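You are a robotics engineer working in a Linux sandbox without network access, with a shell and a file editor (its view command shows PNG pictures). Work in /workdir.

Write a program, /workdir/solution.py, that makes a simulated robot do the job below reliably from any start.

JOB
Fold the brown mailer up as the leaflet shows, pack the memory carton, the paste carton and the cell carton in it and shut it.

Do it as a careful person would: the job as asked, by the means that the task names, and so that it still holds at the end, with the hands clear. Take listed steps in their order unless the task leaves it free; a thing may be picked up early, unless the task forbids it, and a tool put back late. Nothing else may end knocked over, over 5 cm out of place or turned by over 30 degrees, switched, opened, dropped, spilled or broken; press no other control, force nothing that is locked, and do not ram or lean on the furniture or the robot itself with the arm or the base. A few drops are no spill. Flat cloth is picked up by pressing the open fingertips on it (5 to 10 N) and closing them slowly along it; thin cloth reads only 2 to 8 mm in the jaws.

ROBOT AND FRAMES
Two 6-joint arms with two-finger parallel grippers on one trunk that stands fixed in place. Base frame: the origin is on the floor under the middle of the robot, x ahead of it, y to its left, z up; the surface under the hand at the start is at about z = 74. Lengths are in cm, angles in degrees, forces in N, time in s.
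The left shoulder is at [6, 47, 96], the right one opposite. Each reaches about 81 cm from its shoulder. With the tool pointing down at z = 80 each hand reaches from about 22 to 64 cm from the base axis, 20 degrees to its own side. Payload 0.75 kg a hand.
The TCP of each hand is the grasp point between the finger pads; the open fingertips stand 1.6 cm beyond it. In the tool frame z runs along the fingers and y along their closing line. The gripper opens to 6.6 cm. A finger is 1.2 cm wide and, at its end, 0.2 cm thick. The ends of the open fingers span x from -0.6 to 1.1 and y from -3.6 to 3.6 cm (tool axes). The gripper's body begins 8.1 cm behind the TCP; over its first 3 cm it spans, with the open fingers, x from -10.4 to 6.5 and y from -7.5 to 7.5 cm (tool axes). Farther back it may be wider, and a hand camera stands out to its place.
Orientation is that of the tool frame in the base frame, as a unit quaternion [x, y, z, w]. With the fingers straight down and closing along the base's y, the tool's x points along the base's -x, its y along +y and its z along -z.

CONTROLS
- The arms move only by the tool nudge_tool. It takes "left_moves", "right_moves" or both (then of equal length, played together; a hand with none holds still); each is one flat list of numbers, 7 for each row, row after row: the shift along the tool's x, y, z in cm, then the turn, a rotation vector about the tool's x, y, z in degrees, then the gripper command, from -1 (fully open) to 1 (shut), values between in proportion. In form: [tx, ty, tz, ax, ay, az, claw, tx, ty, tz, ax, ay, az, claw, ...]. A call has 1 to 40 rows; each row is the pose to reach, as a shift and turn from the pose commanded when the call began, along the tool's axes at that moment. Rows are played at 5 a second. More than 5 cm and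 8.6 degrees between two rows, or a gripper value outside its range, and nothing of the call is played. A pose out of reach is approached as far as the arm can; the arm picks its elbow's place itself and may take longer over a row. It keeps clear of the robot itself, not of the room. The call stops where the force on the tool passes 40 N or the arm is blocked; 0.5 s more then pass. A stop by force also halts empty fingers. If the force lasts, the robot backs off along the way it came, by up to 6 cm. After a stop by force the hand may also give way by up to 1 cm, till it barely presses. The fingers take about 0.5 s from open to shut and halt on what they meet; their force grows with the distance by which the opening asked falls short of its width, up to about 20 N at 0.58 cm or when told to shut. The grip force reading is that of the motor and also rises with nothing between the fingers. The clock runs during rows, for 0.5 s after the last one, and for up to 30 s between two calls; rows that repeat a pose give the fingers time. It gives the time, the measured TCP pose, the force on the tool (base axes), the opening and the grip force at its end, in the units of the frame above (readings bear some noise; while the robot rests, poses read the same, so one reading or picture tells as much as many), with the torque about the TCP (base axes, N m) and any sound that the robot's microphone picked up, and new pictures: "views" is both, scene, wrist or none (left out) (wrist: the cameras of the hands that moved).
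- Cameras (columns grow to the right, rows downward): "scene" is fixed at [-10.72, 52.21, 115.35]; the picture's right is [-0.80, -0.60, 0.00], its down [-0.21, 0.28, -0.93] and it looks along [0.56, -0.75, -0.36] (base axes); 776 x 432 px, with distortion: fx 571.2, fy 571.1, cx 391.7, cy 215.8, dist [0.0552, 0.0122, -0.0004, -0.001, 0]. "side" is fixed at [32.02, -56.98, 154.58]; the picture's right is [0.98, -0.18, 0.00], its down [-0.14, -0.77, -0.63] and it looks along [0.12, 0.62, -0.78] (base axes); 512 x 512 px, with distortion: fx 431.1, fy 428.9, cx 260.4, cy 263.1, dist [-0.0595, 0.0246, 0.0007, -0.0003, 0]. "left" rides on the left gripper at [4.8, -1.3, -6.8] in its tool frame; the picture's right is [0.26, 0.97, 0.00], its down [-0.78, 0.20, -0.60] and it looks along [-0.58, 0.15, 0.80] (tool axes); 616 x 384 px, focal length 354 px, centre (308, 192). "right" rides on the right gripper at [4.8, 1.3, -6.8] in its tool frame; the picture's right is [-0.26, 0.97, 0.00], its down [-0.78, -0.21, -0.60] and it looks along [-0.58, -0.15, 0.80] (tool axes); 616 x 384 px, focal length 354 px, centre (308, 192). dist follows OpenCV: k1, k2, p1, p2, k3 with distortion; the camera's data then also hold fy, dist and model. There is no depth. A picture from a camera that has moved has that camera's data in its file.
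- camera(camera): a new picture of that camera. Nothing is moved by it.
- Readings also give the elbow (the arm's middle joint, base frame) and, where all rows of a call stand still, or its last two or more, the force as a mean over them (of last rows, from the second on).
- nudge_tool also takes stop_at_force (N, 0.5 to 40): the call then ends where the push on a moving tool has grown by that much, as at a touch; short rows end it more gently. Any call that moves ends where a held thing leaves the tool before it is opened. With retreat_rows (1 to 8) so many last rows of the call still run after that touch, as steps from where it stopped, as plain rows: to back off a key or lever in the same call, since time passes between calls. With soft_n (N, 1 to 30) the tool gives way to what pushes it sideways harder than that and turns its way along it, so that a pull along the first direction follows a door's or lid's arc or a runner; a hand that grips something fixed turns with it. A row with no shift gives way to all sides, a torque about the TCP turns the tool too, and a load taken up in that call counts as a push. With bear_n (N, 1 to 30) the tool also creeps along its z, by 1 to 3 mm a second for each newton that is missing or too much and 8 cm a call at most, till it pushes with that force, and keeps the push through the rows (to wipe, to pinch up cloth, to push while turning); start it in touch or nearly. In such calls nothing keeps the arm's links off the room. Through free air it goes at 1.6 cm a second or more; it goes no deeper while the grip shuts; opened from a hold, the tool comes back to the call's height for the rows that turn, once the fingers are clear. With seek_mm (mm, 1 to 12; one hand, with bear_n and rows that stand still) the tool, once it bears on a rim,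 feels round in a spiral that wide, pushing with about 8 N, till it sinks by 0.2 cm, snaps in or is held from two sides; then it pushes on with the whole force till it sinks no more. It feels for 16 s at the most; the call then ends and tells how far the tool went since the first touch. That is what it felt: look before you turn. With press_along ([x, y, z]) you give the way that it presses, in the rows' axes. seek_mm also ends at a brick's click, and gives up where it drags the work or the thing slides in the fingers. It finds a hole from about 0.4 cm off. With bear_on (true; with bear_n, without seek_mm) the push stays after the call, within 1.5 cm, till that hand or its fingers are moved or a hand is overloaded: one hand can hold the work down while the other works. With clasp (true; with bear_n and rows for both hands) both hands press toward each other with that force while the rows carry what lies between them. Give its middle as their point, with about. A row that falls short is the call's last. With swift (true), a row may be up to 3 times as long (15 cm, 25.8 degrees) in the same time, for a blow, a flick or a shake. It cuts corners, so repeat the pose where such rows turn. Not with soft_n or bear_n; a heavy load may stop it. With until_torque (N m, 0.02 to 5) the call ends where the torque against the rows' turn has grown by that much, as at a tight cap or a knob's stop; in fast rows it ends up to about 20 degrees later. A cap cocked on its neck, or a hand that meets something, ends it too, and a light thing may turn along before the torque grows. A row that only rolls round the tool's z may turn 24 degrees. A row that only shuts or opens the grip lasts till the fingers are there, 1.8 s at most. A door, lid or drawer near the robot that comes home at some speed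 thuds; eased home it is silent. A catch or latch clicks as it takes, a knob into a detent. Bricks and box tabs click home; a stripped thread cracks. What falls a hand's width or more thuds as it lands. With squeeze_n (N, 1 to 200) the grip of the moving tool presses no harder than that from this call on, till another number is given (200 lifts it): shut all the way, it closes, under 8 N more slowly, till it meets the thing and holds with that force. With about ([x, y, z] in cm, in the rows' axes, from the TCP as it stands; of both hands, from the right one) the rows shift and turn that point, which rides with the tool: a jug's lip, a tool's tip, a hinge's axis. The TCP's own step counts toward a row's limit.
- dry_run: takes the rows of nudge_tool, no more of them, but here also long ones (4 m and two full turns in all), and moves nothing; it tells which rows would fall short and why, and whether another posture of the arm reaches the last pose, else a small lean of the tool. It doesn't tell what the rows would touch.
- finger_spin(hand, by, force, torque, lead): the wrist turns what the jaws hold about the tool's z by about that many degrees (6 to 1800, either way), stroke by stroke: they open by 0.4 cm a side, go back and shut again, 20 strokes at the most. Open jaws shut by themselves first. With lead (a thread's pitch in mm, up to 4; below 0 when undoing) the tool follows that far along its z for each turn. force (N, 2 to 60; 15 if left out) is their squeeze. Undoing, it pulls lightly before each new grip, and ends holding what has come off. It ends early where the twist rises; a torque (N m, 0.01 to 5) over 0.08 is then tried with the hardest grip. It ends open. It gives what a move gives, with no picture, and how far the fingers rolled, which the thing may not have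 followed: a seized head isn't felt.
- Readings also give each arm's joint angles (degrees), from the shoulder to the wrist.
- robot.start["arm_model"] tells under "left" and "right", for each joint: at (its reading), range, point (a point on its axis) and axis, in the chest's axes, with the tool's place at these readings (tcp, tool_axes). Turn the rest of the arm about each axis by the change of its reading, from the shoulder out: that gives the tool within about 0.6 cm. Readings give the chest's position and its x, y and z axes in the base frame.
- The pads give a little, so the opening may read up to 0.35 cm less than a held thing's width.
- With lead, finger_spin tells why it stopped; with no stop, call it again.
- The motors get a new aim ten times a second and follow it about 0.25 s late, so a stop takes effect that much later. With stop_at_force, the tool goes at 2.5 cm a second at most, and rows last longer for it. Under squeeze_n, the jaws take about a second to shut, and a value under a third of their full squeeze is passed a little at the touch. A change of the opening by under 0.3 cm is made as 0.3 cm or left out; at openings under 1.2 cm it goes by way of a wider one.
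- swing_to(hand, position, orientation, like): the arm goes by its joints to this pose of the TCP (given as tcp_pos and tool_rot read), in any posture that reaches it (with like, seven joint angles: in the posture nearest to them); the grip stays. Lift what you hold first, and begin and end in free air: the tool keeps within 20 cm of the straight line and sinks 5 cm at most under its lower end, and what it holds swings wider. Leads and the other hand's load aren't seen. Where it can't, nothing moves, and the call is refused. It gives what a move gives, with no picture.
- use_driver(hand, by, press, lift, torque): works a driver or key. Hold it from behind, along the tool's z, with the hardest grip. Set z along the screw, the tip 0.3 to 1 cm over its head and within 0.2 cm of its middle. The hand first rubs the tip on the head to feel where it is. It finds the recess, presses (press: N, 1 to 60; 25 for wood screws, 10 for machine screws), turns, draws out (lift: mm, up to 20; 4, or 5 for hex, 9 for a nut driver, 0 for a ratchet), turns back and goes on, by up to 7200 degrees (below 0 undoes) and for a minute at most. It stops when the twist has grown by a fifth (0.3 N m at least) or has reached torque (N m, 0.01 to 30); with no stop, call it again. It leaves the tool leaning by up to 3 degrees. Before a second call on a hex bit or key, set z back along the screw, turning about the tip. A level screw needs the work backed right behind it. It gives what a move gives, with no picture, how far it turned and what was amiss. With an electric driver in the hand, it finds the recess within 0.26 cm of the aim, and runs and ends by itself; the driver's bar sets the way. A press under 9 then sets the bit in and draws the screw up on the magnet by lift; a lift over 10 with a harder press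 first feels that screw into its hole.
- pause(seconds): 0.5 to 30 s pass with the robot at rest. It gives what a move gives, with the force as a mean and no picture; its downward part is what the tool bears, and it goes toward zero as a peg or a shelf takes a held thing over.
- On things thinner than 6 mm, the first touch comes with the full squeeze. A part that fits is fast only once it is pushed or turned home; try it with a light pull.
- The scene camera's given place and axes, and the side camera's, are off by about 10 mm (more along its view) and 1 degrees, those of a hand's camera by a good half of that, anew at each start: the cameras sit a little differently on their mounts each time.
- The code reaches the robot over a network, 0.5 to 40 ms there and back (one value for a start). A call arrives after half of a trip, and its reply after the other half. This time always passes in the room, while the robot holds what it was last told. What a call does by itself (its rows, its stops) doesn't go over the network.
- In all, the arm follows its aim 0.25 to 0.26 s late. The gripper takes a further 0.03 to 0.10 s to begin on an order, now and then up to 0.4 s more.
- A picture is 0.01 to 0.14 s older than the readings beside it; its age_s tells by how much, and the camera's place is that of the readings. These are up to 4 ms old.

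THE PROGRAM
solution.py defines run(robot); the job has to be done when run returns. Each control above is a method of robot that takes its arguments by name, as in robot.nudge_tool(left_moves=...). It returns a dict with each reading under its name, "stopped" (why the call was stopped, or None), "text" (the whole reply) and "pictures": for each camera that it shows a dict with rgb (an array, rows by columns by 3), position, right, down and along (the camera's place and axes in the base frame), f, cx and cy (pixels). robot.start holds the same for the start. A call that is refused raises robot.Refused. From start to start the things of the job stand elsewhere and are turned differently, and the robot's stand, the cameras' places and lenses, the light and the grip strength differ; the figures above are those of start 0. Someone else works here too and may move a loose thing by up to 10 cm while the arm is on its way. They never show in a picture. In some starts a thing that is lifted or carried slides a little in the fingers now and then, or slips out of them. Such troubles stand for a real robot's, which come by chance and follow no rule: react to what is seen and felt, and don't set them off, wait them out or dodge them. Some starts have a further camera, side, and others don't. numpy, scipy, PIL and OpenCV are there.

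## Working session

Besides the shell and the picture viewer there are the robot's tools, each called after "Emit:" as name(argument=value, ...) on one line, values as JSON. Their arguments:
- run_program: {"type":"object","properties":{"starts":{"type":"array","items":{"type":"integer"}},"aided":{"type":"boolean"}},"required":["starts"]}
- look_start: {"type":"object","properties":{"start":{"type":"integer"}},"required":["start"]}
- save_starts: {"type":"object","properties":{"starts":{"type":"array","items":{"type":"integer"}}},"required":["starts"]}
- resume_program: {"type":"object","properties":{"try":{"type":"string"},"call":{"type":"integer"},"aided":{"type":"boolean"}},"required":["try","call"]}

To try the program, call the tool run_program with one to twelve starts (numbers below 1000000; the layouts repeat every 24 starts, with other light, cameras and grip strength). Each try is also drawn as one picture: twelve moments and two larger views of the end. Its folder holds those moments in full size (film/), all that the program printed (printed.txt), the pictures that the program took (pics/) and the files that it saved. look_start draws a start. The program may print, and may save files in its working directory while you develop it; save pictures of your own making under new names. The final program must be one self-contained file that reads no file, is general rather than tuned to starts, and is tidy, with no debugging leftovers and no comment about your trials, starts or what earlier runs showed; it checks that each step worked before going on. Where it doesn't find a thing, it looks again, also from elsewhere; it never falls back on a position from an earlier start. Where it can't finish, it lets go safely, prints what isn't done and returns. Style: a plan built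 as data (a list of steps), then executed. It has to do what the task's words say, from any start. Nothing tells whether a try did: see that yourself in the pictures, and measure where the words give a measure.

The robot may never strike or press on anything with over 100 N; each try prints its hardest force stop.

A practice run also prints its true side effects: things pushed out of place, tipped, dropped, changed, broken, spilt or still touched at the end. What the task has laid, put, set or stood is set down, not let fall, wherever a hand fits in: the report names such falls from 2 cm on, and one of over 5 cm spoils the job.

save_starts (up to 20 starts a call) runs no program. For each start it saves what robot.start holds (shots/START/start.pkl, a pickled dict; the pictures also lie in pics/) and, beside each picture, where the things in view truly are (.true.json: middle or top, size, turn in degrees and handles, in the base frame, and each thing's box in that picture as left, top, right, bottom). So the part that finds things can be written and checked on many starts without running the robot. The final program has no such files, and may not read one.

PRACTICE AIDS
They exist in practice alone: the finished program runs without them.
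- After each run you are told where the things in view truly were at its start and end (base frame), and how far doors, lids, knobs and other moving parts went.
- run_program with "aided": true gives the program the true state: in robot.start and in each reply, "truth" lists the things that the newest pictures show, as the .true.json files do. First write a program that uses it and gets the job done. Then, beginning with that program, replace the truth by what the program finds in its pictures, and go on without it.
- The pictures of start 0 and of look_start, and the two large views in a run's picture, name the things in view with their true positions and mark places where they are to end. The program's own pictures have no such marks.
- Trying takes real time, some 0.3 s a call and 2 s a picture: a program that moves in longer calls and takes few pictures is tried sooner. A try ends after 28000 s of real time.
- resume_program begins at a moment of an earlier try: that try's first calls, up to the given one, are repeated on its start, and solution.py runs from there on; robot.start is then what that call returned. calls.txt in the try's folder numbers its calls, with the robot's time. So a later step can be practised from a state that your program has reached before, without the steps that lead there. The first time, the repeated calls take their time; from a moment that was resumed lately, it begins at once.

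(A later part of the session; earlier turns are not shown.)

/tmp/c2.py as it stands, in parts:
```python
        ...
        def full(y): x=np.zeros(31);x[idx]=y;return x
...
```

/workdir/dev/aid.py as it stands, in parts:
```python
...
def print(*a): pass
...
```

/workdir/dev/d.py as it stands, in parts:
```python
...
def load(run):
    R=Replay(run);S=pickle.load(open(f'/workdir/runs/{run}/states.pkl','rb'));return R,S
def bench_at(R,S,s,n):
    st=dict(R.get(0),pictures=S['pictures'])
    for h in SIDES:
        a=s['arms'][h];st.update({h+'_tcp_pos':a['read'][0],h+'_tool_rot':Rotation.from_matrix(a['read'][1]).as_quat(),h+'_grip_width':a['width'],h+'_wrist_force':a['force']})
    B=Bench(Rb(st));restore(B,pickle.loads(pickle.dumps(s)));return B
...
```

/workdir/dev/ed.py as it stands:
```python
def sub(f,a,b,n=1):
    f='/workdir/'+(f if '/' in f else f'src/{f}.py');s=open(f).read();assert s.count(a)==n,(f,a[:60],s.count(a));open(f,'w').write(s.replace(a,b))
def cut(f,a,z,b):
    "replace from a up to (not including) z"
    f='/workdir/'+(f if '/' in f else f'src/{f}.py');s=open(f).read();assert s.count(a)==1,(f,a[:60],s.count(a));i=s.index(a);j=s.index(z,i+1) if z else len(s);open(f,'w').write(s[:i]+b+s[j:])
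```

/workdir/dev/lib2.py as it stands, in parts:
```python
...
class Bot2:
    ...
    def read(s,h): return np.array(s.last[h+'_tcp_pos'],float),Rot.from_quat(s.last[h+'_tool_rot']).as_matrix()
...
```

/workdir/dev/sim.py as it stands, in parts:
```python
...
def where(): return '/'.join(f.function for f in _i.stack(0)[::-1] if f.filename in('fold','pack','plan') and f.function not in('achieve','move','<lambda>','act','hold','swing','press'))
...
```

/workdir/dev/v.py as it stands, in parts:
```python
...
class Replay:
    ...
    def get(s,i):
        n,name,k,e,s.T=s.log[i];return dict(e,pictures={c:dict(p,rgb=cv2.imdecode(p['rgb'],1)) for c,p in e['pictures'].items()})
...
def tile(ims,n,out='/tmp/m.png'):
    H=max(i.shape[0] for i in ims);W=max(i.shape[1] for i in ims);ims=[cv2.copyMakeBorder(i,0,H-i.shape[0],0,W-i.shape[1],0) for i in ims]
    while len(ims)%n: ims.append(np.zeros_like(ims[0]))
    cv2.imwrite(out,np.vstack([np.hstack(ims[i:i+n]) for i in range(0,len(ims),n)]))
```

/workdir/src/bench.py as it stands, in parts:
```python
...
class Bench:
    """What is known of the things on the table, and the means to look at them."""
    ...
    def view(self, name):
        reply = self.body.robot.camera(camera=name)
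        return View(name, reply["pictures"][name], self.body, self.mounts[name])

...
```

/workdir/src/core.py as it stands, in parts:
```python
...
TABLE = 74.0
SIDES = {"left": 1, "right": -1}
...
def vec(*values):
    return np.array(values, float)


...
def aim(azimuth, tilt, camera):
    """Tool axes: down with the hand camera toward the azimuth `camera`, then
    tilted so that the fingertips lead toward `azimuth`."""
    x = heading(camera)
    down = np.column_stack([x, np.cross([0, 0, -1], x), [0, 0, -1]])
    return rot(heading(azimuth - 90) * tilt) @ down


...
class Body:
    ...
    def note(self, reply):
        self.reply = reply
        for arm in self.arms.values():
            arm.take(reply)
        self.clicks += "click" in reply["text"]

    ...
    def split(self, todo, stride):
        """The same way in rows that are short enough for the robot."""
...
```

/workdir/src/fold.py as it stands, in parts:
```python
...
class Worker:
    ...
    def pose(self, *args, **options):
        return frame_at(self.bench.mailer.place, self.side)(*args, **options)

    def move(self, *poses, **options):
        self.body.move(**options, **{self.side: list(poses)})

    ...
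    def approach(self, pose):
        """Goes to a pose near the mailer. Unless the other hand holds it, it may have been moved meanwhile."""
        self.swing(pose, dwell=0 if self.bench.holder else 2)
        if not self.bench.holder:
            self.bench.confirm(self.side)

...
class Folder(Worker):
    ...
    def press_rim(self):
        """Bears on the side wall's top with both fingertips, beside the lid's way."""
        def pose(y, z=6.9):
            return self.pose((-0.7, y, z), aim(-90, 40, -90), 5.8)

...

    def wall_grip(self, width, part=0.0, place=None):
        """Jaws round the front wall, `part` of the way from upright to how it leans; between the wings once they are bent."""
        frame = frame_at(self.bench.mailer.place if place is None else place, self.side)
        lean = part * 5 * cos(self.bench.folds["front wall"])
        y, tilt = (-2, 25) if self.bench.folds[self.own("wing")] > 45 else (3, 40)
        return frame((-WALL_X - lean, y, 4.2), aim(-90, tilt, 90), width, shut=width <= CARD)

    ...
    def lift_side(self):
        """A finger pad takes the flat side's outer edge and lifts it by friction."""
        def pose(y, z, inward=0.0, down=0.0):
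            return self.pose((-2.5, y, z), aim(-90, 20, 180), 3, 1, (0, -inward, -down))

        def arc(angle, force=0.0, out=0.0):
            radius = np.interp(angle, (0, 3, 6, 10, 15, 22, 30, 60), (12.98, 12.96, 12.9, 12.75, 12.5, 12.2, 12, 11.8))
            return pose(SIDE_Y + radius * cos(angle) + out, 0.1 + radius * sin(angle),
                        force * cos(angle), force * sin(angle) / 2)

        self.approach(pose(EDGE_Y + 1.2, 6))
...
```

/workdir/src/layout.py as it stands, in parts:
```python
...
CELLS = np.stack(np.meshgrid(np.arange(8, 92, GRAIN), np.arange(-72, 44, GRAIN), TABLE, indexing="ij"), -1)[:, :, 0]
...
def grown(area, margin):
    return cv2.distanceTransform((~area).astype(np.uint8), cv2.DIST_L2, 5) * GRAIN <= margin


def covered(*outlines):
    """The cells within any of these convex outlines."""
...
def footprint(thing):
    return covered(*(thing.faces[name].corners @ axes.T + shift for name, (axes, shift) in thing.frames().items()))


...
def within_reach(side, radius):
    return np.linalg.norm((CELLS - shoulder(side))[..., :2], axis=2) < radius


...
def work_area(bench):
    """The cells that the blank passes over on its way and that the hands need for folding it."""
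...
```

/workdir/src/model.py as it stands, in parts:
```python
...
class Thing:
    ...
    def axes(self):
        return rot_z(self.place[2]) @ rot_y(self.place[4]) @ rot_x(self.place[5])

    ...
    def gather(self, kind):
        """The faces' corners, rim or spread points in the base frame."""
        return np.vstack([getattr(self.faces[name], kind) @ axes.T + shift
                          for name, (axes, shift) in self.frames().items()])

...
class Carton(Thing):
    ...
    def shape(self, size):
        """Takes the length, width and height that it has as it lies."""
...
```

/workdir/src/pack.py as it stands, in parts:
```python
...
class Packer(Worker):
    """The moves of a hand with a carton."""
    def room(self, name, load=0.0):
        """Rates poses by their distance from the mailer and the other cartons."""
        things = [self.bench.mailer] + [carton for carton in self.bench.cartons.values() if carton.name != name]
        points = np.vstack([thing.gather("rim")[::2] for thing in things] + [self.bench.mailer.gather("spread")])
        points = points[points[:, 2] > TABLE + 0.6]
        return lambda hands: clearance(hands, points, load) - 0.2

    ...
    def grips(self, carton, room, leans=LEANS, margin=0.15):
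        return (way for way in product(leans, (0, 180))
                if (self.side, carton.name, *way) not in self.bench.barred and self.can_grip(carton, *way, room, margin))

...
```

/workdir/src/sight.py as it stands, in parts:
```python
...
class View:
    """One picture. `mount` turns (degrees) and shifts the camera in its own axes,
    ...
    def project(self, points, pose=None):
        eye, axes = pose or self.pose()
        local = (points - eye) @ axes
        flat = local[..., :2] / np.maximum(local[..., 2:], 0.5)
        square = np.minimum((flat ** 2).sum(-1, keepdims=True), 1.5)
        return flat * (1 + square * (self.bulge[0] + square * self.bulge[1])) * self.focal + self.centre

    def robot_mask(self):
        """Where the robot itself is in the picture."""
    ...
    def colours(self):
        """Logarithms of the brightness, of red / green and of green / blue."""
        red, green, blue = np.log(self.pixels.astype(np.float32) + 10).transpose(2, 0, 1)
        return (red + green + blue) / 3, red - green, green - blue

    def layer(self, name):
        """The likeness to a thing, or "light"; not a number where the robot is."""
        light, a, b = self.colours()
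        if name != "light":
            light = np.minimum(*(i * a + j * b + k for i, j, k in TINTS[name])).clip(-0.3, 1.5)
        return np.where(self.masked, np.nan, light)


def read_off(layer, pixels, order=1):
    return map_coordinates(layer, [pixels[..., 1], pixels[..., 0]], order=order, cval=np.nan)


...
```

View /workdir/runs/068_start96/film.png

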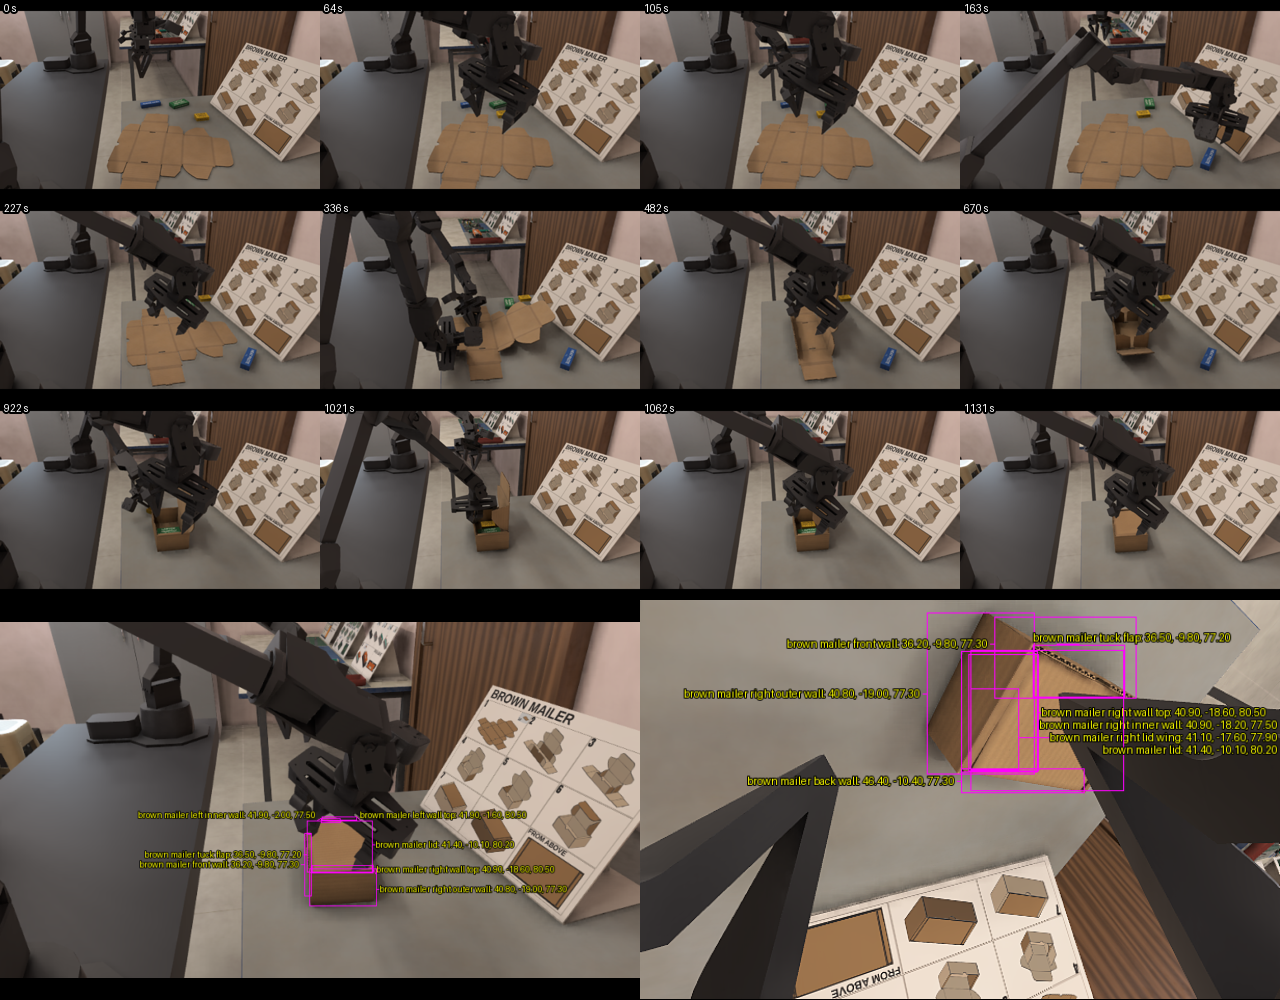

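```bash
cd /workdir; export OMP_NUM_THREADS=1; cat > /tmp/e.py <<'E'
exec(open('/workdir/dev/ed.py').read())
cut('fold','''        def pose(y, z=6.9):''','''    def wall_grip(self''','''        def pose(y, z, inward=0.0, down=0.0):
            return self.pose((-0.7, y, z), aim(-90, 40, -90), 5.8, push=(0, -inward, -down))

        self.approach(pose(12, 12))
        self.move(pose(8.3, 8.5))
        self.move(pose(8.3, 7.4), pose(8.2, 6.9, 2, 12), step=0.4, dwell=2)

''')
E
python3 /tmp/e.py; cat dev/sim.py; cat > dev/map.py <<'E'
# map drawing for a bench
exec(open('/workdir/dev/d.py').read())
def draw_map(B,area=None,k=4,extra=()):
    im=np.zeros((*CELLS.shape[:2],3),np.uint8);im[B.tables]=(90,90,90);im[B.table]=(150,150,150)
    if area is not None: im[area]=im[area]*.6+(0,0,90)
    im[footprint(B.mailer)]=(60,120,190)
    for n,c in [*B.cartons.items(),*extra]: im[footprint(c)]={'memory':(0,200,0),'paste':(255,80,0),'cell':(0,230,230)}.get(n,(255,255,255))
    for s in SIDES:
        for r in(58,68): e=within_reach(s,r)&~within_reach(s,r-.5);im[e]=(255,0,255) if s=='left' else (255,255,0)
    return cv2.resize(im[::-1,::-1],None,fx=k,fy=k,interpolation=cv2.INTER_NEAREST)
E
cat > /tmp/a.py <<'E'
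exec(open('/workdir/dev/map.py').read())
R,S=load('067_start97');ims=[]
for n in(23,63):
    B=bench_at(R,S,S['states'][n],n);A=work_area(B);ims.append(draw_map(B,A,3));P=[Packer(B,s) for s in('right','left')]
    print(n,B.flat_place)
    for nm,c in B.cartons.items(): print(nm,c.place[:3],(footprint(c)&A).any(),[list(p.grips(c,p.room(nm))) for p in P])
ims+= [R.start['pictures'][c]['rgb'][:,:,::-1] for c in('scene','side')]
tile(ims,2)
E
python3 /tmp/a.py
```

```text
# kinematic dry run of the whole plan: python3 dev/sim.py [-v] starts...
exec(open('/workdir/dev/v.py').read())
_c=open('/workdir/dev/clear.py').read();exec(_c[:_c.index('def pdist')])
from scipy.spatial import cKDTree
import inspect as _i,io,contextlib
D=pickle.load(open('/tmp/D.pkl','rb'));VERB='-v' in sys.argv
def where(): return '/'.join(f.function for f in _i.stack(0)[::-1] if f.filename in('fold','pack','plan') and f.function not in('achieve','move','<lambda>','act','hold','swing','press'))
def one(s):
    B,V,T=D[s];B.holder=None;B.locked=set();B.barred=set();B.outcomes=[{}];B.table,B.tables=bare_tables(V,B.mailer,B.cartons.values());B.flat_place=flat_place(B)
    B.blanks=B.blanks[:1] or [B.mailer.at(*B.mailer.place[:3])];out=[];st=dict(rows=0,calls=0,looks=0);seen=set()
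    def warn(*a):
        k=(where(),a[0],a[1] if isinstance(a[1],str) else 0)
        if k not in seen: seen.add(k);out.append(f'[{k[0]} '+' '.join(map(str,a))+']')
    def send(b,plan,opt):
        st['rows']+=len(plan)+2.5;st['calls']+=1;free=any(f.function=='swing' for f in _i.stack(0))
        pts=np.vstack([B.mailer.gather('rim'),B.mailer.gather('spread')]);pts=pts[pts[:,2]>74.6]
        names=np.array([n for n in B.mailer.frames()])
        for row in plan[::-2]:
            H={h:row[h][2] if h in row else b[h].goal for h in SIDES}
            if VERB:
                G={h:gparts(h,H[h]) for h in H};d=cKDTree(np.vstack(list(G['left'].values()))).query(np.vstack(list(G['right'].values())),distance_upper_bound=4)[0].min()
                if d<2.3: warn('ARMS',round(d,1))
            for h in row:
                e=b[h].ease([H[h]])
                if e<0: warn('ease',h,round(e,2))
                if VERB and free and len(pts):
                    d=cKDTree(pts).query(np.vstack(list(G[h].values())))[0].min()
                    if d<.8: warn('near',h,round(d,1))
                if 'Packer' not in where() and not any(k in where() for k in('pack','carry','slide')):
                    c=clearance([H[h]],np.vstack([c.gather('rim') for n,c in B.cartons.items() if not in_box(B,n)]+[np.zeros((1,3))]))
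                    if c<.7: warn('carton',h,round(c,1))
        for h,(t,a,g) in plan[-1].items(): b[h].command=b[h].read=(t,a);b[h].goal=g;b[h].width=g.width
        if 'roll_side' in where(): b.clicks+=1
    Body.send=send;Body.wait=lambda b,t:st.update(rows=st['rows']+5*t)
    Bench.view=lambda b,n:st.update(looks=st['looks']+1);Bench.track=lambda b,v:(b.folds.update(b.outcomes[0]),b.__dict__.update(outcomes=[{}]));Bench.look_at_carton=Bench.look_at_load=lambda b,n,h:b.view(h)
    Bench.calibrate=lambda b,*a:b.blanks.append(0) or True
    def logged(name):
        f=ORIG[name]
        def g(w,n,*a):
            if not VERB or 1: out.append(f"{w.side[0]}{name}:{n[0]}{a[0]}"+(f'>{a[1].round().astype(int).tolist()}' if len(a)>1 else ''))
            return f(w,n,*a)
        setattr(Packer,name,g)
    for n in ORIG: logged(n)
    t0=time.time();B.stand_by(*SIDES);o=io.StringIO()
    with contextlib.redirect_stdout(o):
        for step in make_plan(B):
            if not achieve(B,step): out.append('FAILED '+step.what);break
    out=list(dict.fromkeys(out))
    return f"{s} {B.flat_place[:2]} {st['rows']/5:.0f}s {st['calls']}c {st['looks']}p cpu{time.time()-t0:.0f} "+' '.join(out).replace(', ',',')+' '+' | '.join(dict.fromkeys(o.getvalue().splitlines()))
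ORIG={n:getattr(Packer,n) for n in('carry','slide','pack')}
from multiprocessing import Pool
S=[a if a[0]=='r' else int(a) for a in sys.argv[1:] if a!='-v'] or [f'r{s}' if s in(0,3,15,21) else s for s in range(24)]
with Pool(min(len(S),os.cpu_count())) as P:
    for r in P.imap(one,S): print(r,flush=True)
23 [ 40. -10.   0.]
memory [ 35.68  13.33 107.24] True [[], [(35, 180), (-30, 0)]]
paste [42.24 13.6  94.03] True [[], []]
cell [62.06 11.69 89.18] False [[], []]
63 [ 40. -10.   0.]
memory [ 35.15   9.16 107.44] True [[(25, 0), (-20, 180), (35, 0), (-30, 180), (45, 0), (-40, 180)], [(15, 0), (15, 180), (8, 0), (8, 180), (0, 0), (0, 180), (-10, 0), (-10, 180), (25, 0), (25, 180), (-20, 0), (35, 180), (-30, 0), (45, 180), (-40, 0)]]
paste [44.08 13.38 93.84] True [[], [(15, 0), (15, 180), (8, 0), (8, 180), (0, 0), (0, 180), (-10, 0), (-10, 180), (25, 0), (25, 180), (-20, 0), (-20, 180), (35, 180), (-30, 0), (-30, 180), (45, 180), (-40, 0)]]
cell [57.14 14.89 90.91] False [[], [(15, 180), (8, 180), (-10, 0), (25, 180), (-20, 0), (35, 180), (-30, 0), (45, 180), (-40, 0)]]
```

View /tmp/m.png

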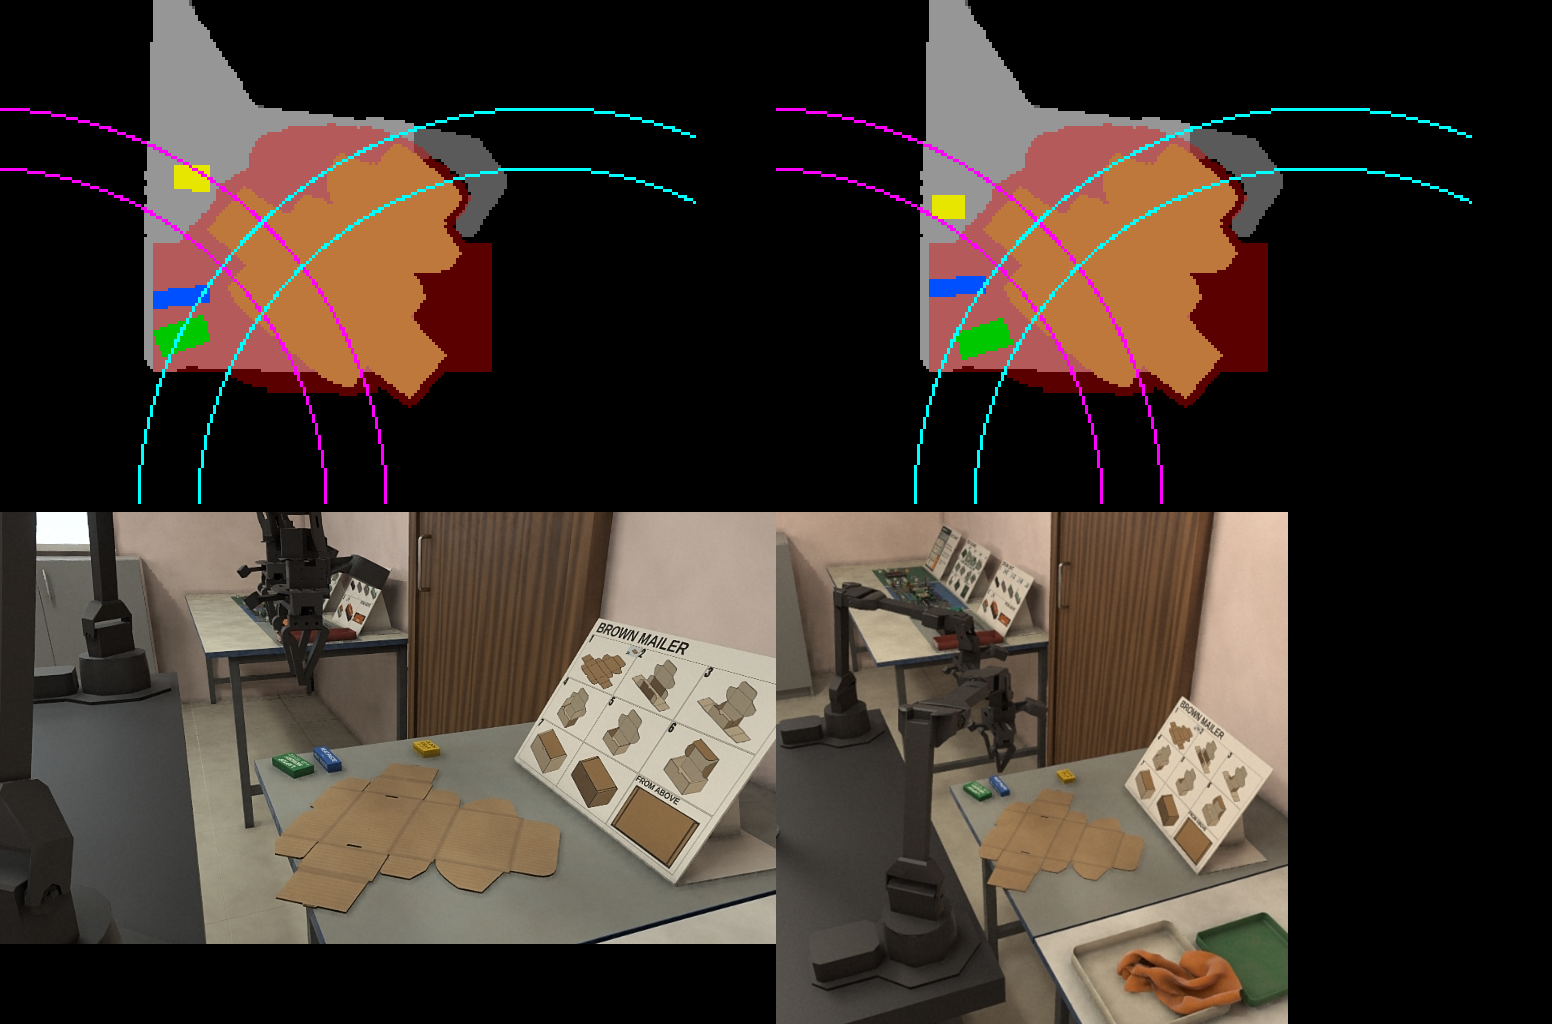

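```bash
cd /workdir; export OMP_NUM_THREADS=1; cat src/sight.py
```

```text
# ---------------------------------------------------------------- seeing

# How much a pixel is like a thing, from log(red / green) and log(green / blue):
# the least of some linear measures, about 0 on the table and 1 on the thing.
TINTS = {"mailer": ((2.2, 2.2, -0.3), (3.3, -3.3, 2.2)),
         "memory": ((-2.6, 0, -0.1), (0, 3.3, 0.2)),
         "paste": ((0, -2.6, 0), (-3.3, 0, 0.2)),
         "cell": ((-2.6, 2.6, -0.7), (4, 0, 0.8))}

# In the tool's axes: a finger's edges (y from its pad) and the gripper's boxes.
FINGER_EDGES = np.array([((0.8, 0.26, 1.6), (1.59, 1.74, -2.09)),
                         ((-0.17, 0, 1.6), (-1.49, 0.36, -2.09)),
                         ((-0.17, 0, 1.6), (0.8, 0, 1.6))])
FINGER_HULL = np.array([*product((-0.3, 0.9), (-0.1, 0.4), (1.7,)), *product((-2.9, 2.5), (0, 3.2), (-5.5, -8))])
GRIPPER_BOXES = [np.array(list(product(*box))) for box in (
    ((-3.5, 3.5), (-8, 8), (-8, -11)), ((-4, 4), (-4, 4), (-8, -22)),
    ((3, 7), (-4, 4), (-6.5, -10.5)), ((-12, -3), (-3.5, 3.5), (-10, -15)))]
CUBE = np.array(list(product((-1, 1), repeat=3)))


class View:
    """One picture. `mount` turns (degrees) and shifts the camera in its own axes,
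    from where the robot believes it to where it is."""

    def __init__(self, name, picture, body, mount):
        self.picture, self.mount, self.arm = picture, mount, body.arms.get(name)
        self.given = camera_pose(picture)
        self.focal = vec(picture["f"], picture.get("fy", picture["f"]))
        self.centre = vec(picture["cx"], picture["cy"])
        self.bulge = picture.get("dist", (0, 0))[:2]
        if self.arm:
            tool = self.given[1] @ self.arm.lens[1].T
            self.read = self.arm.read = self.given[0] - tool @ self.arm.lens[0], tool
            self.width = self.arm.width
        self.pixels = cv2.GaussianBlur(picture["rgb"], (0, 0), 0.7)
        self.postures = [(arm, arm.read, arm.width) for arm in body.arms.values()]
        self.masked = self.robot_mask()

    def pose(self):
        eye, axes = self.given
        if self.arm:
            tcp, tool = self.arm.true_pose(self.read)
            carry = tool @ self.read[1].T
            eye, axes = tcp + carry @ (eye - self.read[0]), carry @ axes
        return eye + axes @ self.mount[3:], axes @ rot(self.mount[:3])

    def project(self, points, pose=None):
        eye, axes = pose or self.pose()
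        local = (points - eye) @ axes
        flat = local[..., :2] / np.maximum(local[..., 2:], 0.5)
        square = np.minimum((flat ** 2).sum(-1, keepdims=True), 1.5)
        return flat * (1 + square * (self.bulge[0] + square * self.bulge[1])) * self.focal + self.centre

    def robot_mask(self):
        """Where the robot itself is in the picture."""
        mask, pose = np.zeros(self.pixels.shape[:2], np.uint8), self.pose()
        for arm, read, width in self.postures:
            tcp, axes = arm.true_pose(read)
            parts = [FINGER_HULL * (1, s, 1) + (0, s * width / 2, 0) for s in (1, -1)]
            parts = [tcp + part @ axes.T for part in parts + GRIPPER_BOXES * (arm is not self.arm)]
            if arm is not self.arm:
                joints = forward(arm.side, inverse(arm.side, *read), jacobian=True)[1]
                parts += [np.vstack([joints[k] + 4 * CUBE, joints[k + 1] + 4 * CUBE]) for k in (1, 2)]
            for part in parts:
                if ((part - pose[0]) @ pose[1][:, 2]).max() > 1:
                    hull = cv2.convexHull(self.project(part, pose).clip(-2e4, 2e4).astype(np.int32))
                    cv2.fillConvexPoly(mask, hull, 1)
        return cv2.dilate(mask, np.ones((7, 7))) > 0

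    def colours(self):
        """Logarithms of the brightness, of red / green and of green / blue."""
        red, green, blue = np.log(self.pixels.astype(np.float32) + 10).transpose(2, 0, 1)
        return (red + green + blue) / 3, red - green, green - blue

    def layer(self, name):
        """The likeness to a thing, or "light"; not a number where the robot is."""
        light, a, b = self.colours()
        if name != "light":
            light = np.minimum(*(i * a + j * b + k for i, j, k in TINTS[name])).clip(-0.3, 1.5)
        return np.where(self.masked, np.nan, light)


def read_off(layer, pixels, order=1):
    return map_coordinates(layer, [pixels[..., 1], pixels[..., 0]], order=order, cval=np.nan)


def find_steps(layer, pixels, normals, reach, signed=True):
    """Looks along each normal, `reach` pixels either way, for the layer's best step
    down. Gives its place along the normal, and its height (nan where unseen)."""
    stride = np.maximum(reach / 12, 0.5)
    line = pixels[:, None] + normals[:, None] * (np.arange(-15, 16) * stride[:, None])[..., None]
    values = read_off(layer, line)
    steps, places = values[:, :-6] - values[:, 6:], np.arange(-12, 13)
    unseen = np.isnan(steps[:, 10:15]).any(1)
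    steps = np.nan_to_num(steps if signed else np.abs(steps))
    best = np.argmax(steps * np.exp(-(places * stride[:, None] / reach[:, None]) ** 2), 1)
    height = steps[np.arange(len(best)), best]
    weight = (steps - 0.6 * height[:, None]).clip(0) * (np.abs(places - places[best, None]) < 6)
    return (weight * places).sum(1) / (weight.sum(1) + 1e-9) * stride, np.where(unseen, np.nan, height)


class Sighting:
    """The edges of a thing in one view; `others` are things that may hide it."""
    doubt = 0.2

    def __init__(self, view, thing, others=()):
        self.view, self.thing, self.others = view, thing, others
        self.tint, self.light = view.layer(thing.name), view.layer("light")
        self.depends = [thing.place, getattr(thing, "folds", None), view.mount]
        self.depends += [view.arm.offset, view.arm.shift] if view.arm else []

    def points(self):
        return self.thing.gather("rim")[self.chosen] + self.margin

    def predict(self):
        """Picks the rim points that are in sight, and the way across the edge at each."""
        thing, eye = self.thing, self.view.pose()[0]
        frames = thing.frames()
        points = thing.gather("rim")
        names = np.repeat(np.arange(len(frames)), [len(thing.faces[name].rim) for name in frames])
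        normal = np.array([axes[:, 2] for axes, _ in frames.values()])[names]
        outward = np.vstack([thing.faces[name].outward @ axes.T for name, (axes, _) in frames.items()])
        far = np.linalg.norm(points - eye, axis=1)
        across = np.cross(np.cross(normal, outward), points - eye)
        across *= (np.sign((across * outward).sum(1)) / (np.linalg.norm(across, axis=1) + 1e-9))[:, None]
        front = np.min([other.pierce(eye, points)[0] for other in (thing, *self.others)], 0)
        behind, its_normal = thing.pierce(eye, points + 0.45 * across)
        outer = np.isinf(behind)
        unlike = (np.abs((normal * its_normal).sum(1)) < 0.85) | ((behind - 1) * far > 2.5)
        chosen = ((front - 1) * far > -0.3) & (outer | unlike & isinstance(thing, Mailer))
        away = ((points - eye) * outward).sum(1) > 0
        lift = np.sign((normal * across).sum(1)) * away * CARD / 2 * isinstance(thing, Mailer)
        self.chosen, self.margin = chosen, (normal * lift[:, None])[chosen]
        self.across, self.outer, self.face = across[chosen], outer[chosen], names[chosen]

    def steps(self, reach):
        place, height = find_steps(self.tint, self.pixels, self.normals, reach)
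        inner, rise = find_steps(self.light, self.pixels, self.normals, reach, signed=False)
        return np.where(self.outer, place, inner), np.where(self.outer, height / 0.3, rise / 0.12)

    def match(self, reach):
        """Finds each edge within `reach` cm of where it is expected. Points that
        crowd together in the picture share their weight."""
        self.predict()
        points, pose = self.points(), self.view.pose()
        self.pixels = self.view.project(points, pose)
        slope = (self.view.project(points + 0.05 * self.across, pose) - self.pixels) / 0.05
        self.scale = np.linalg.norm(slope, axis=1).clip(0.1)
        self.normals = slope / self.scale[:, None]
        self.place, self.strength = self.steps(np.maximum(reach * self.scale, 2.5))
        self.strength[(points - pose[0]) @ pose[1][:, 2] < 3] = np.nan
        self.found = self.strength > 1
        self.target = (self.pixels * self.normals).sum(1) + self.place
        self.weight = 1 / np.exp(-cdist(self.pixels, self.pixels, "sqeuclidean") / 16).sum(1)
        self.noise = np.hypot(1.2, self.doubt * self.scale) * np.where(self.outer, 1, 2)
        self.slack = np.maximum(0.6, reach * self.scale / self.noise / 3)[self.found]

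    def misses(self):
        miss = (self.view.project(self.points()) * self.normals).sum(1) - self.target
        return (miss / self.noise)[self.found]

    def votes(self):
        """For each edge point in sight, from 1 where the picture has it to -1 where not."""
        self.match(2 * self.doubt)
        near = np.exp(-(self.place / np.hypot(2, 1.5 * self.doubt * self.scale)) ** 2)
        return np.nan_to_num(self.strength.clip(0, 2) * near - 1) * self.weight


class FingerSighting(Sighting):
    """A hand's own fingers in its camera: they tell how the camera sits."""
    doubt = 0.0

    def __init__(self, view):
        self.view, self.depends = view, [view.mount]
        self.light = -view.colours()[0]
        rim, way = [], []
        for s, (a, b) in product((1, -1), FINGER_EDGES):
            along = np.linspace(0.1, 0.9, int(2 + 4 * np.linalg.norm(b - a)))[:, None]
            rim.append((a + (b - a) * along + (0, view.width / 2, 0)) * (1, s, 1))
            way.append(np.tile((b - a) * (1, s, 1), (len(along), 1)))
        self.rim, self.way = np.vstack(rim), np.vstack(way)
        self.middle = np.sign(self.rim * (0, 1, 0)) * (view.width / 2 + 0.3) + (0.25, 0, -0.5)
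        self.outer = np.ones(len(self.rim), bool)

    def points(self):
        tcp, axes = self.view.arm.true_pose(self.view.read)
        return tcp + self.rim @ axes.T

    def predict(self):
        axes = self.view.arm.true_pose(self.view.read)[1]
        across = np.cross(self.way @ axes.T, self.points() - self.view.pose()[0])
        sign = np.sign((across * ((self.rim - self.middle) @ axes.T)).sum(1))
        self.across = across * (sign / np.linalg.norm(across, axis=1))[:, None]

    def steps(self, reach):
        place, height = find_steps(self.light, self.pixels, self.normals, reach)
        return place, height / 0.2


def unknown(values, spreads, keys=None, expected=None):
    """Names entries of an array or dict as open to fitting, within about `spreads`."""
    keys = range(len(spreads)) if keys is None else keys
    return [(values, key, values[key] if expected is None else expected, spread)
            for key, spread in zip(keys, spreads)]


def adjust(sightings, unknowns, reaches):
    """Changes the unknowns, in place, till the edges lie where the pictures have
    them. Gives how uncertain each one remains."""
    firm = np.array([spread for *_, spread in unknowns], float) ** -2
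    for reach in reaches:
        for sighting in sightings:
            sighting.match(reach)
        for _ in range(2):
            curvature = np.diag(firm)
            slope = firm * [values[key] - expected for values, key, expected, _ in unknowns]
            for sighting in sightings:
                misses = sighting.misses()
                rates = np.zeros((len(unknowns), len(misses)))
                for rate, (values, key, *_) in zip(rates, unknowns):
                    if len(misses) and any(values is used for used in sighting.depends):
                        values[key] += 0.01
                        rate[:] = (sighting.misses() - misses) / 0.01
                        values[key] -= 0.01
                weighted = rates * sighting.weight[sighting.found] * 0.36 / (sighting.slack ** 2 + misses ** 2)
                curvature += weighted @ rates.T
                slope += weighted @ misses
            for (values, key, *_), change in zip(unknowns, np.linalg.solve(curvature, slope)):
                values[key] -= change
    return np.sqrt(np.diag(np.linalg.inv(curvature)))


def agreement(sightings):
    return sum(sighting.votes().sum() for sighting in sightings)


def share(sightings):
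    """Which part of the outline that should be in sight is there in the pictures."""
    votes = np.concatenate([sighting.votes()[sighting.outer & np.isfinite(sighting.strength)]
                            for sighting in sightings])
    return (np.sum(votes > 0) + 2) / (len(votes) + 6)


def adjust_from(starts, sightings, unknowns, reaches):
    """Adjusts from each of several starts, given as changes of the first unknowns,
    and keeps what agrees best with the pictures."""
    def put(numbers):
        for (values, key, *_), number in zip(unknowns, numbers):
            values[key] = number

    first, results = vec(*(values[key] for values, key, *_ in unknowns)), []
    for start in starts:
        put(first + np.pad(start, (0, len(first) - len(start))))
        adjust(sightings, unknowns, reaches)
        results.append((agreement(sightings), [values[key] for values, key, *_ in unknowns]))
    put(max(results)[1])


def search(thing, views, xs, ys, turns):
    """Puts the thing at the place, among those given, where the pictures show most
    of its colour on it and least around it. Gives that place's score."""
    grid = np.stack(np.meshgrid(xs, ys, thing.origin[2], indexing="ij"), -1)
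    inside = (thing.gather("spread") - thing.origin) @ rot_z(thing.place[2])
    scores = np.zeros((len(turns), len(xs), len(ys)))
    for view in views:
        tint, pose = (view.layer(thing.name) / 0.8).clip(0, 1), view.pose()
        for score, turn in zip(scores, turns):
            on, off = (np.nan_to_num(read_off(tint, view.project(grid + points @ rot_z(turn).T, pose), 0) - even)
                       .sum(2) / max(len(points), 1) for points, even in ((inside, 0.5), (thing.halo, 0)))
            score += (on - off + cv2.dilate(on - off, np.ones((3, 3)))) / 2
    turn, i, j = np.unravel_index(scores.argmax(), scores.shape)
    thing.place[:] = xs[i], ys[j], turns[turn], 0, 0, 0
    return scores
```

```bash
cd /workdir; export OMP_NUM_THREADS=1; cat >> dev/map.py <<'E'
def survey_of(run):
    "bench after take_stock, with the survey's views"
    R,S=load(run);n=min(k for k in S['states'] if k>0);B=bench_at(R,S,S['states'][n],n);R.i=0;B2=Bench(R);V=[]
    for h in SIDES: B2.body[h].__dict__.update({k:getattr(B.body[h],k) for k in('offset','shift')})
    for j,e in enumerate(R.log):
        if j==0 or e[0]>n: continue
        r=R.get(j)
        if e[1]!='camera': B2.body.note(r)
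        for c,p in r['pictures'].items(): V.append(View(c,p,B2.body,B.mounts[c]))
    for v in V: v.masked=v.robot_mask()
    return B,V
E
cat > /tmp/a.py <<'E'
exec(open('/workdir/dev/map.py').read())
ims=[]
for s in(96,97,99,101,103,106,107,109,111,116):
    R,S=load(f'067_start{s}');B=bench_at(R,S,S['states'][23],23);im=draw_map(B,None,1);cv2.putText(im,str(s),(3,14),0,.45,(0,0,255));ims.append(im)
B,V=survey_of('067_start97');print(len(V))
for v in V[:]:
    if v.arm is None or v.arm.side=='right':
        px=v.project(CELLS).astype(np.float32);ims.append(cv2.remap(np.where(v.masked[...,None],0,v.picture['rgb'][:,:,::-1]).astype(np.uint8),px[...,0],px[...,1],1)[::-1,::-1])
tile(ims,5)
E
python3 /tmp/a.py
```

```text
16
```

View /tmp/m.png

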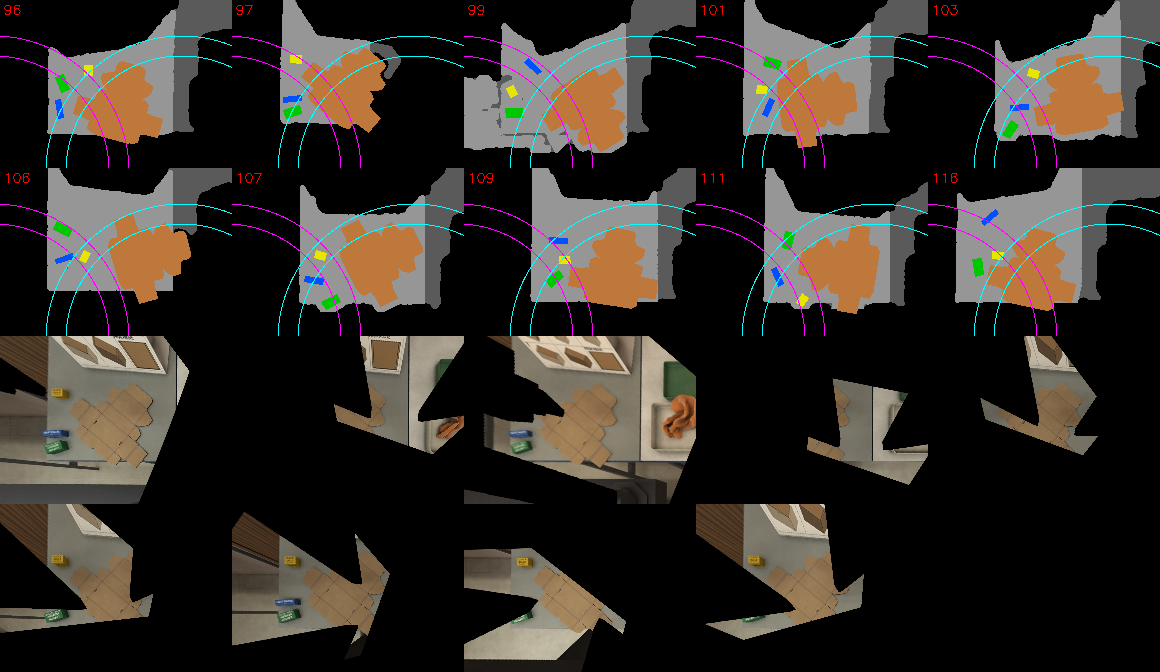

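```bash
cd /workdir; export OMP_NUM_THREADS=1; ls -d runs/06[2-7]* | xargs -n1 basename | tr '\n' ' '; cat > /tmp/a.py <<'E'
exec(open('/workdir/dev/map.py').read())
out={}
for d in sorted(glob.glob('/workdir/runs/06[3-7]_*')):
    run=os.path.basename(d)
    try:
        R,S=load(run)
        if 0 not in S['states']: continue
        B,V=survey_of(run)
    except Exception as e: print(run,repr(e)[:80]);continue
    s=int(run.split('start')[1])
    if len(V)==16 and B.table is not None: B.body.robot=None;B.body.reply=None;out[s]=(B,V)
    for v in V: v.picture={k:x for k,x in v.picture.items() if k!='rgb'}
print(sorted(out));pickle.dump(out,open('/tmp/SV.pkl','wb'))
E
python3 /tmp/a.py; ls -la /tmp/SV.pkl /tmp/D.pkl; python3 -c "import matplotlib;print('mpl')"
```

```text
062_start0 062_start15 062_start21 062_start3 063_start0 063_start20 063_start3 063_start9 064_start9 065_start9 066_start0 066_start20 066_start22 066_start7 066_start9 067_start101 067_start103 067_start106 067_start107 067_start109 067_start111 067_start116 067_start96 067_start97 067_start99 [0, 3, 7, 9, 20, 22, 96, 97, 99, 101, 103, 106, 107, 109, 111, 116]
-rw-r--r-- 1 agent agent 277921060 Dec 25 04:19 /tmp/D.pkl
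-rw-r--r-- 1 agent agent 252659565 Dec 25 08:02 /tmp/SV.pklTraceback (most recent call last):
  File "<string>", line 1, in <module>
    import matplotlib;print('mpl')
    ^^^^^^^^^^^^^^^^^
ModuleNotFoundError: No module named 'matplotlib'
```

```bash
cd /workdir; export OMP_NUM_THREADS=1; cat > /tmp/a.py <<'E'
exec(open('/workdir/dev/map.py').read())
SV=pickle.load(open('/tmp/SV.pkl','rb'))
def from_above(view, taken, tops):
    (eye, axes), pixels = view.pose(), view.project(CELLS)
    layers = np.array([read_off(cv2.GaussianBlur(layer, (0, 0), 1.2), pixels) for layer in view.colours()])
    hidden = covered(*(eye + (top - eye) * (TABLE - eye[2]) / (top[:, 2:] - eye[2]) for top in tops))
    seen = np.isfinite(read_off(view.layer("light"), pixels)) & ((CELLS - eye) @ axes[:, 2] > 3)
    seen &= ~grown(taken | hidden, 1.8)
    return layers * vec(1, 2, 2)[:, None, None], seen * (eye[2] - TABLE) / np.linalg.norm(CELLS - eye, axis=2) ** 3
def profile(plans,axis,band):
    steps=total=0
    for layers,weight in plans:
        g=np.gradient(layers,axis=axis+1);use=(weight>0)&band&np.isfinite(g[0]);n=use.sum(1-axis)
        s=np.linalg.norm(np.where(use,g.clip(-.1,.1),0).sum(2-axis),axis=0)
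        steps=steps+s;total=total+n
    return steps/(total+20)
rows=[]
for s,(B,V) in SV.items():
    m=B.mailer;tops=[c.gather('corners') for c in B.cartons.values()];taken=footprint(m)|covered(*tops);x,y=CELLS[...,0],CELLS[...,1]
    P=[from_above(v,taken,tops) for v in V];c=np.array([t.origin for t in(m,*B.cartons.values())]);lo,hi=c.min(0),c.max(0)
    px=profile(P,0,(y>lo[1]-15)&(y<hi[1]+3));py=profile(P,1,(x>lo[0]-2)&(x<lo[0]+28))
    im=np.full((60,1300,3),255,np.uint8)
    for p,o,ax,marks in((px,0,x[:,0],[lo[0]]),(py,560,y[0],[lo[1],hi[1]])):
        for k,v in enumerate(p): cv2.line(im,(o+3*k,59),(o+3*k,59-int(min(v,.1)*590)),(0,0,0),2)
        for mk in marks: k=int((mk-ax[0])*2);cv2.line(im,(o+3*k,0),(o+3*k,59),(0,0,255))
    cv2.line(im,(0,59-int(.025*590)),(1300,59-int(.025*590)),(0,200,0));cv2.putText(im,str(s),(510,20),0,.5,(255,0,0));rows.append(im)
tile(rows,1)
E
python3 /tmp/a.py
```

```text
(no output)
```

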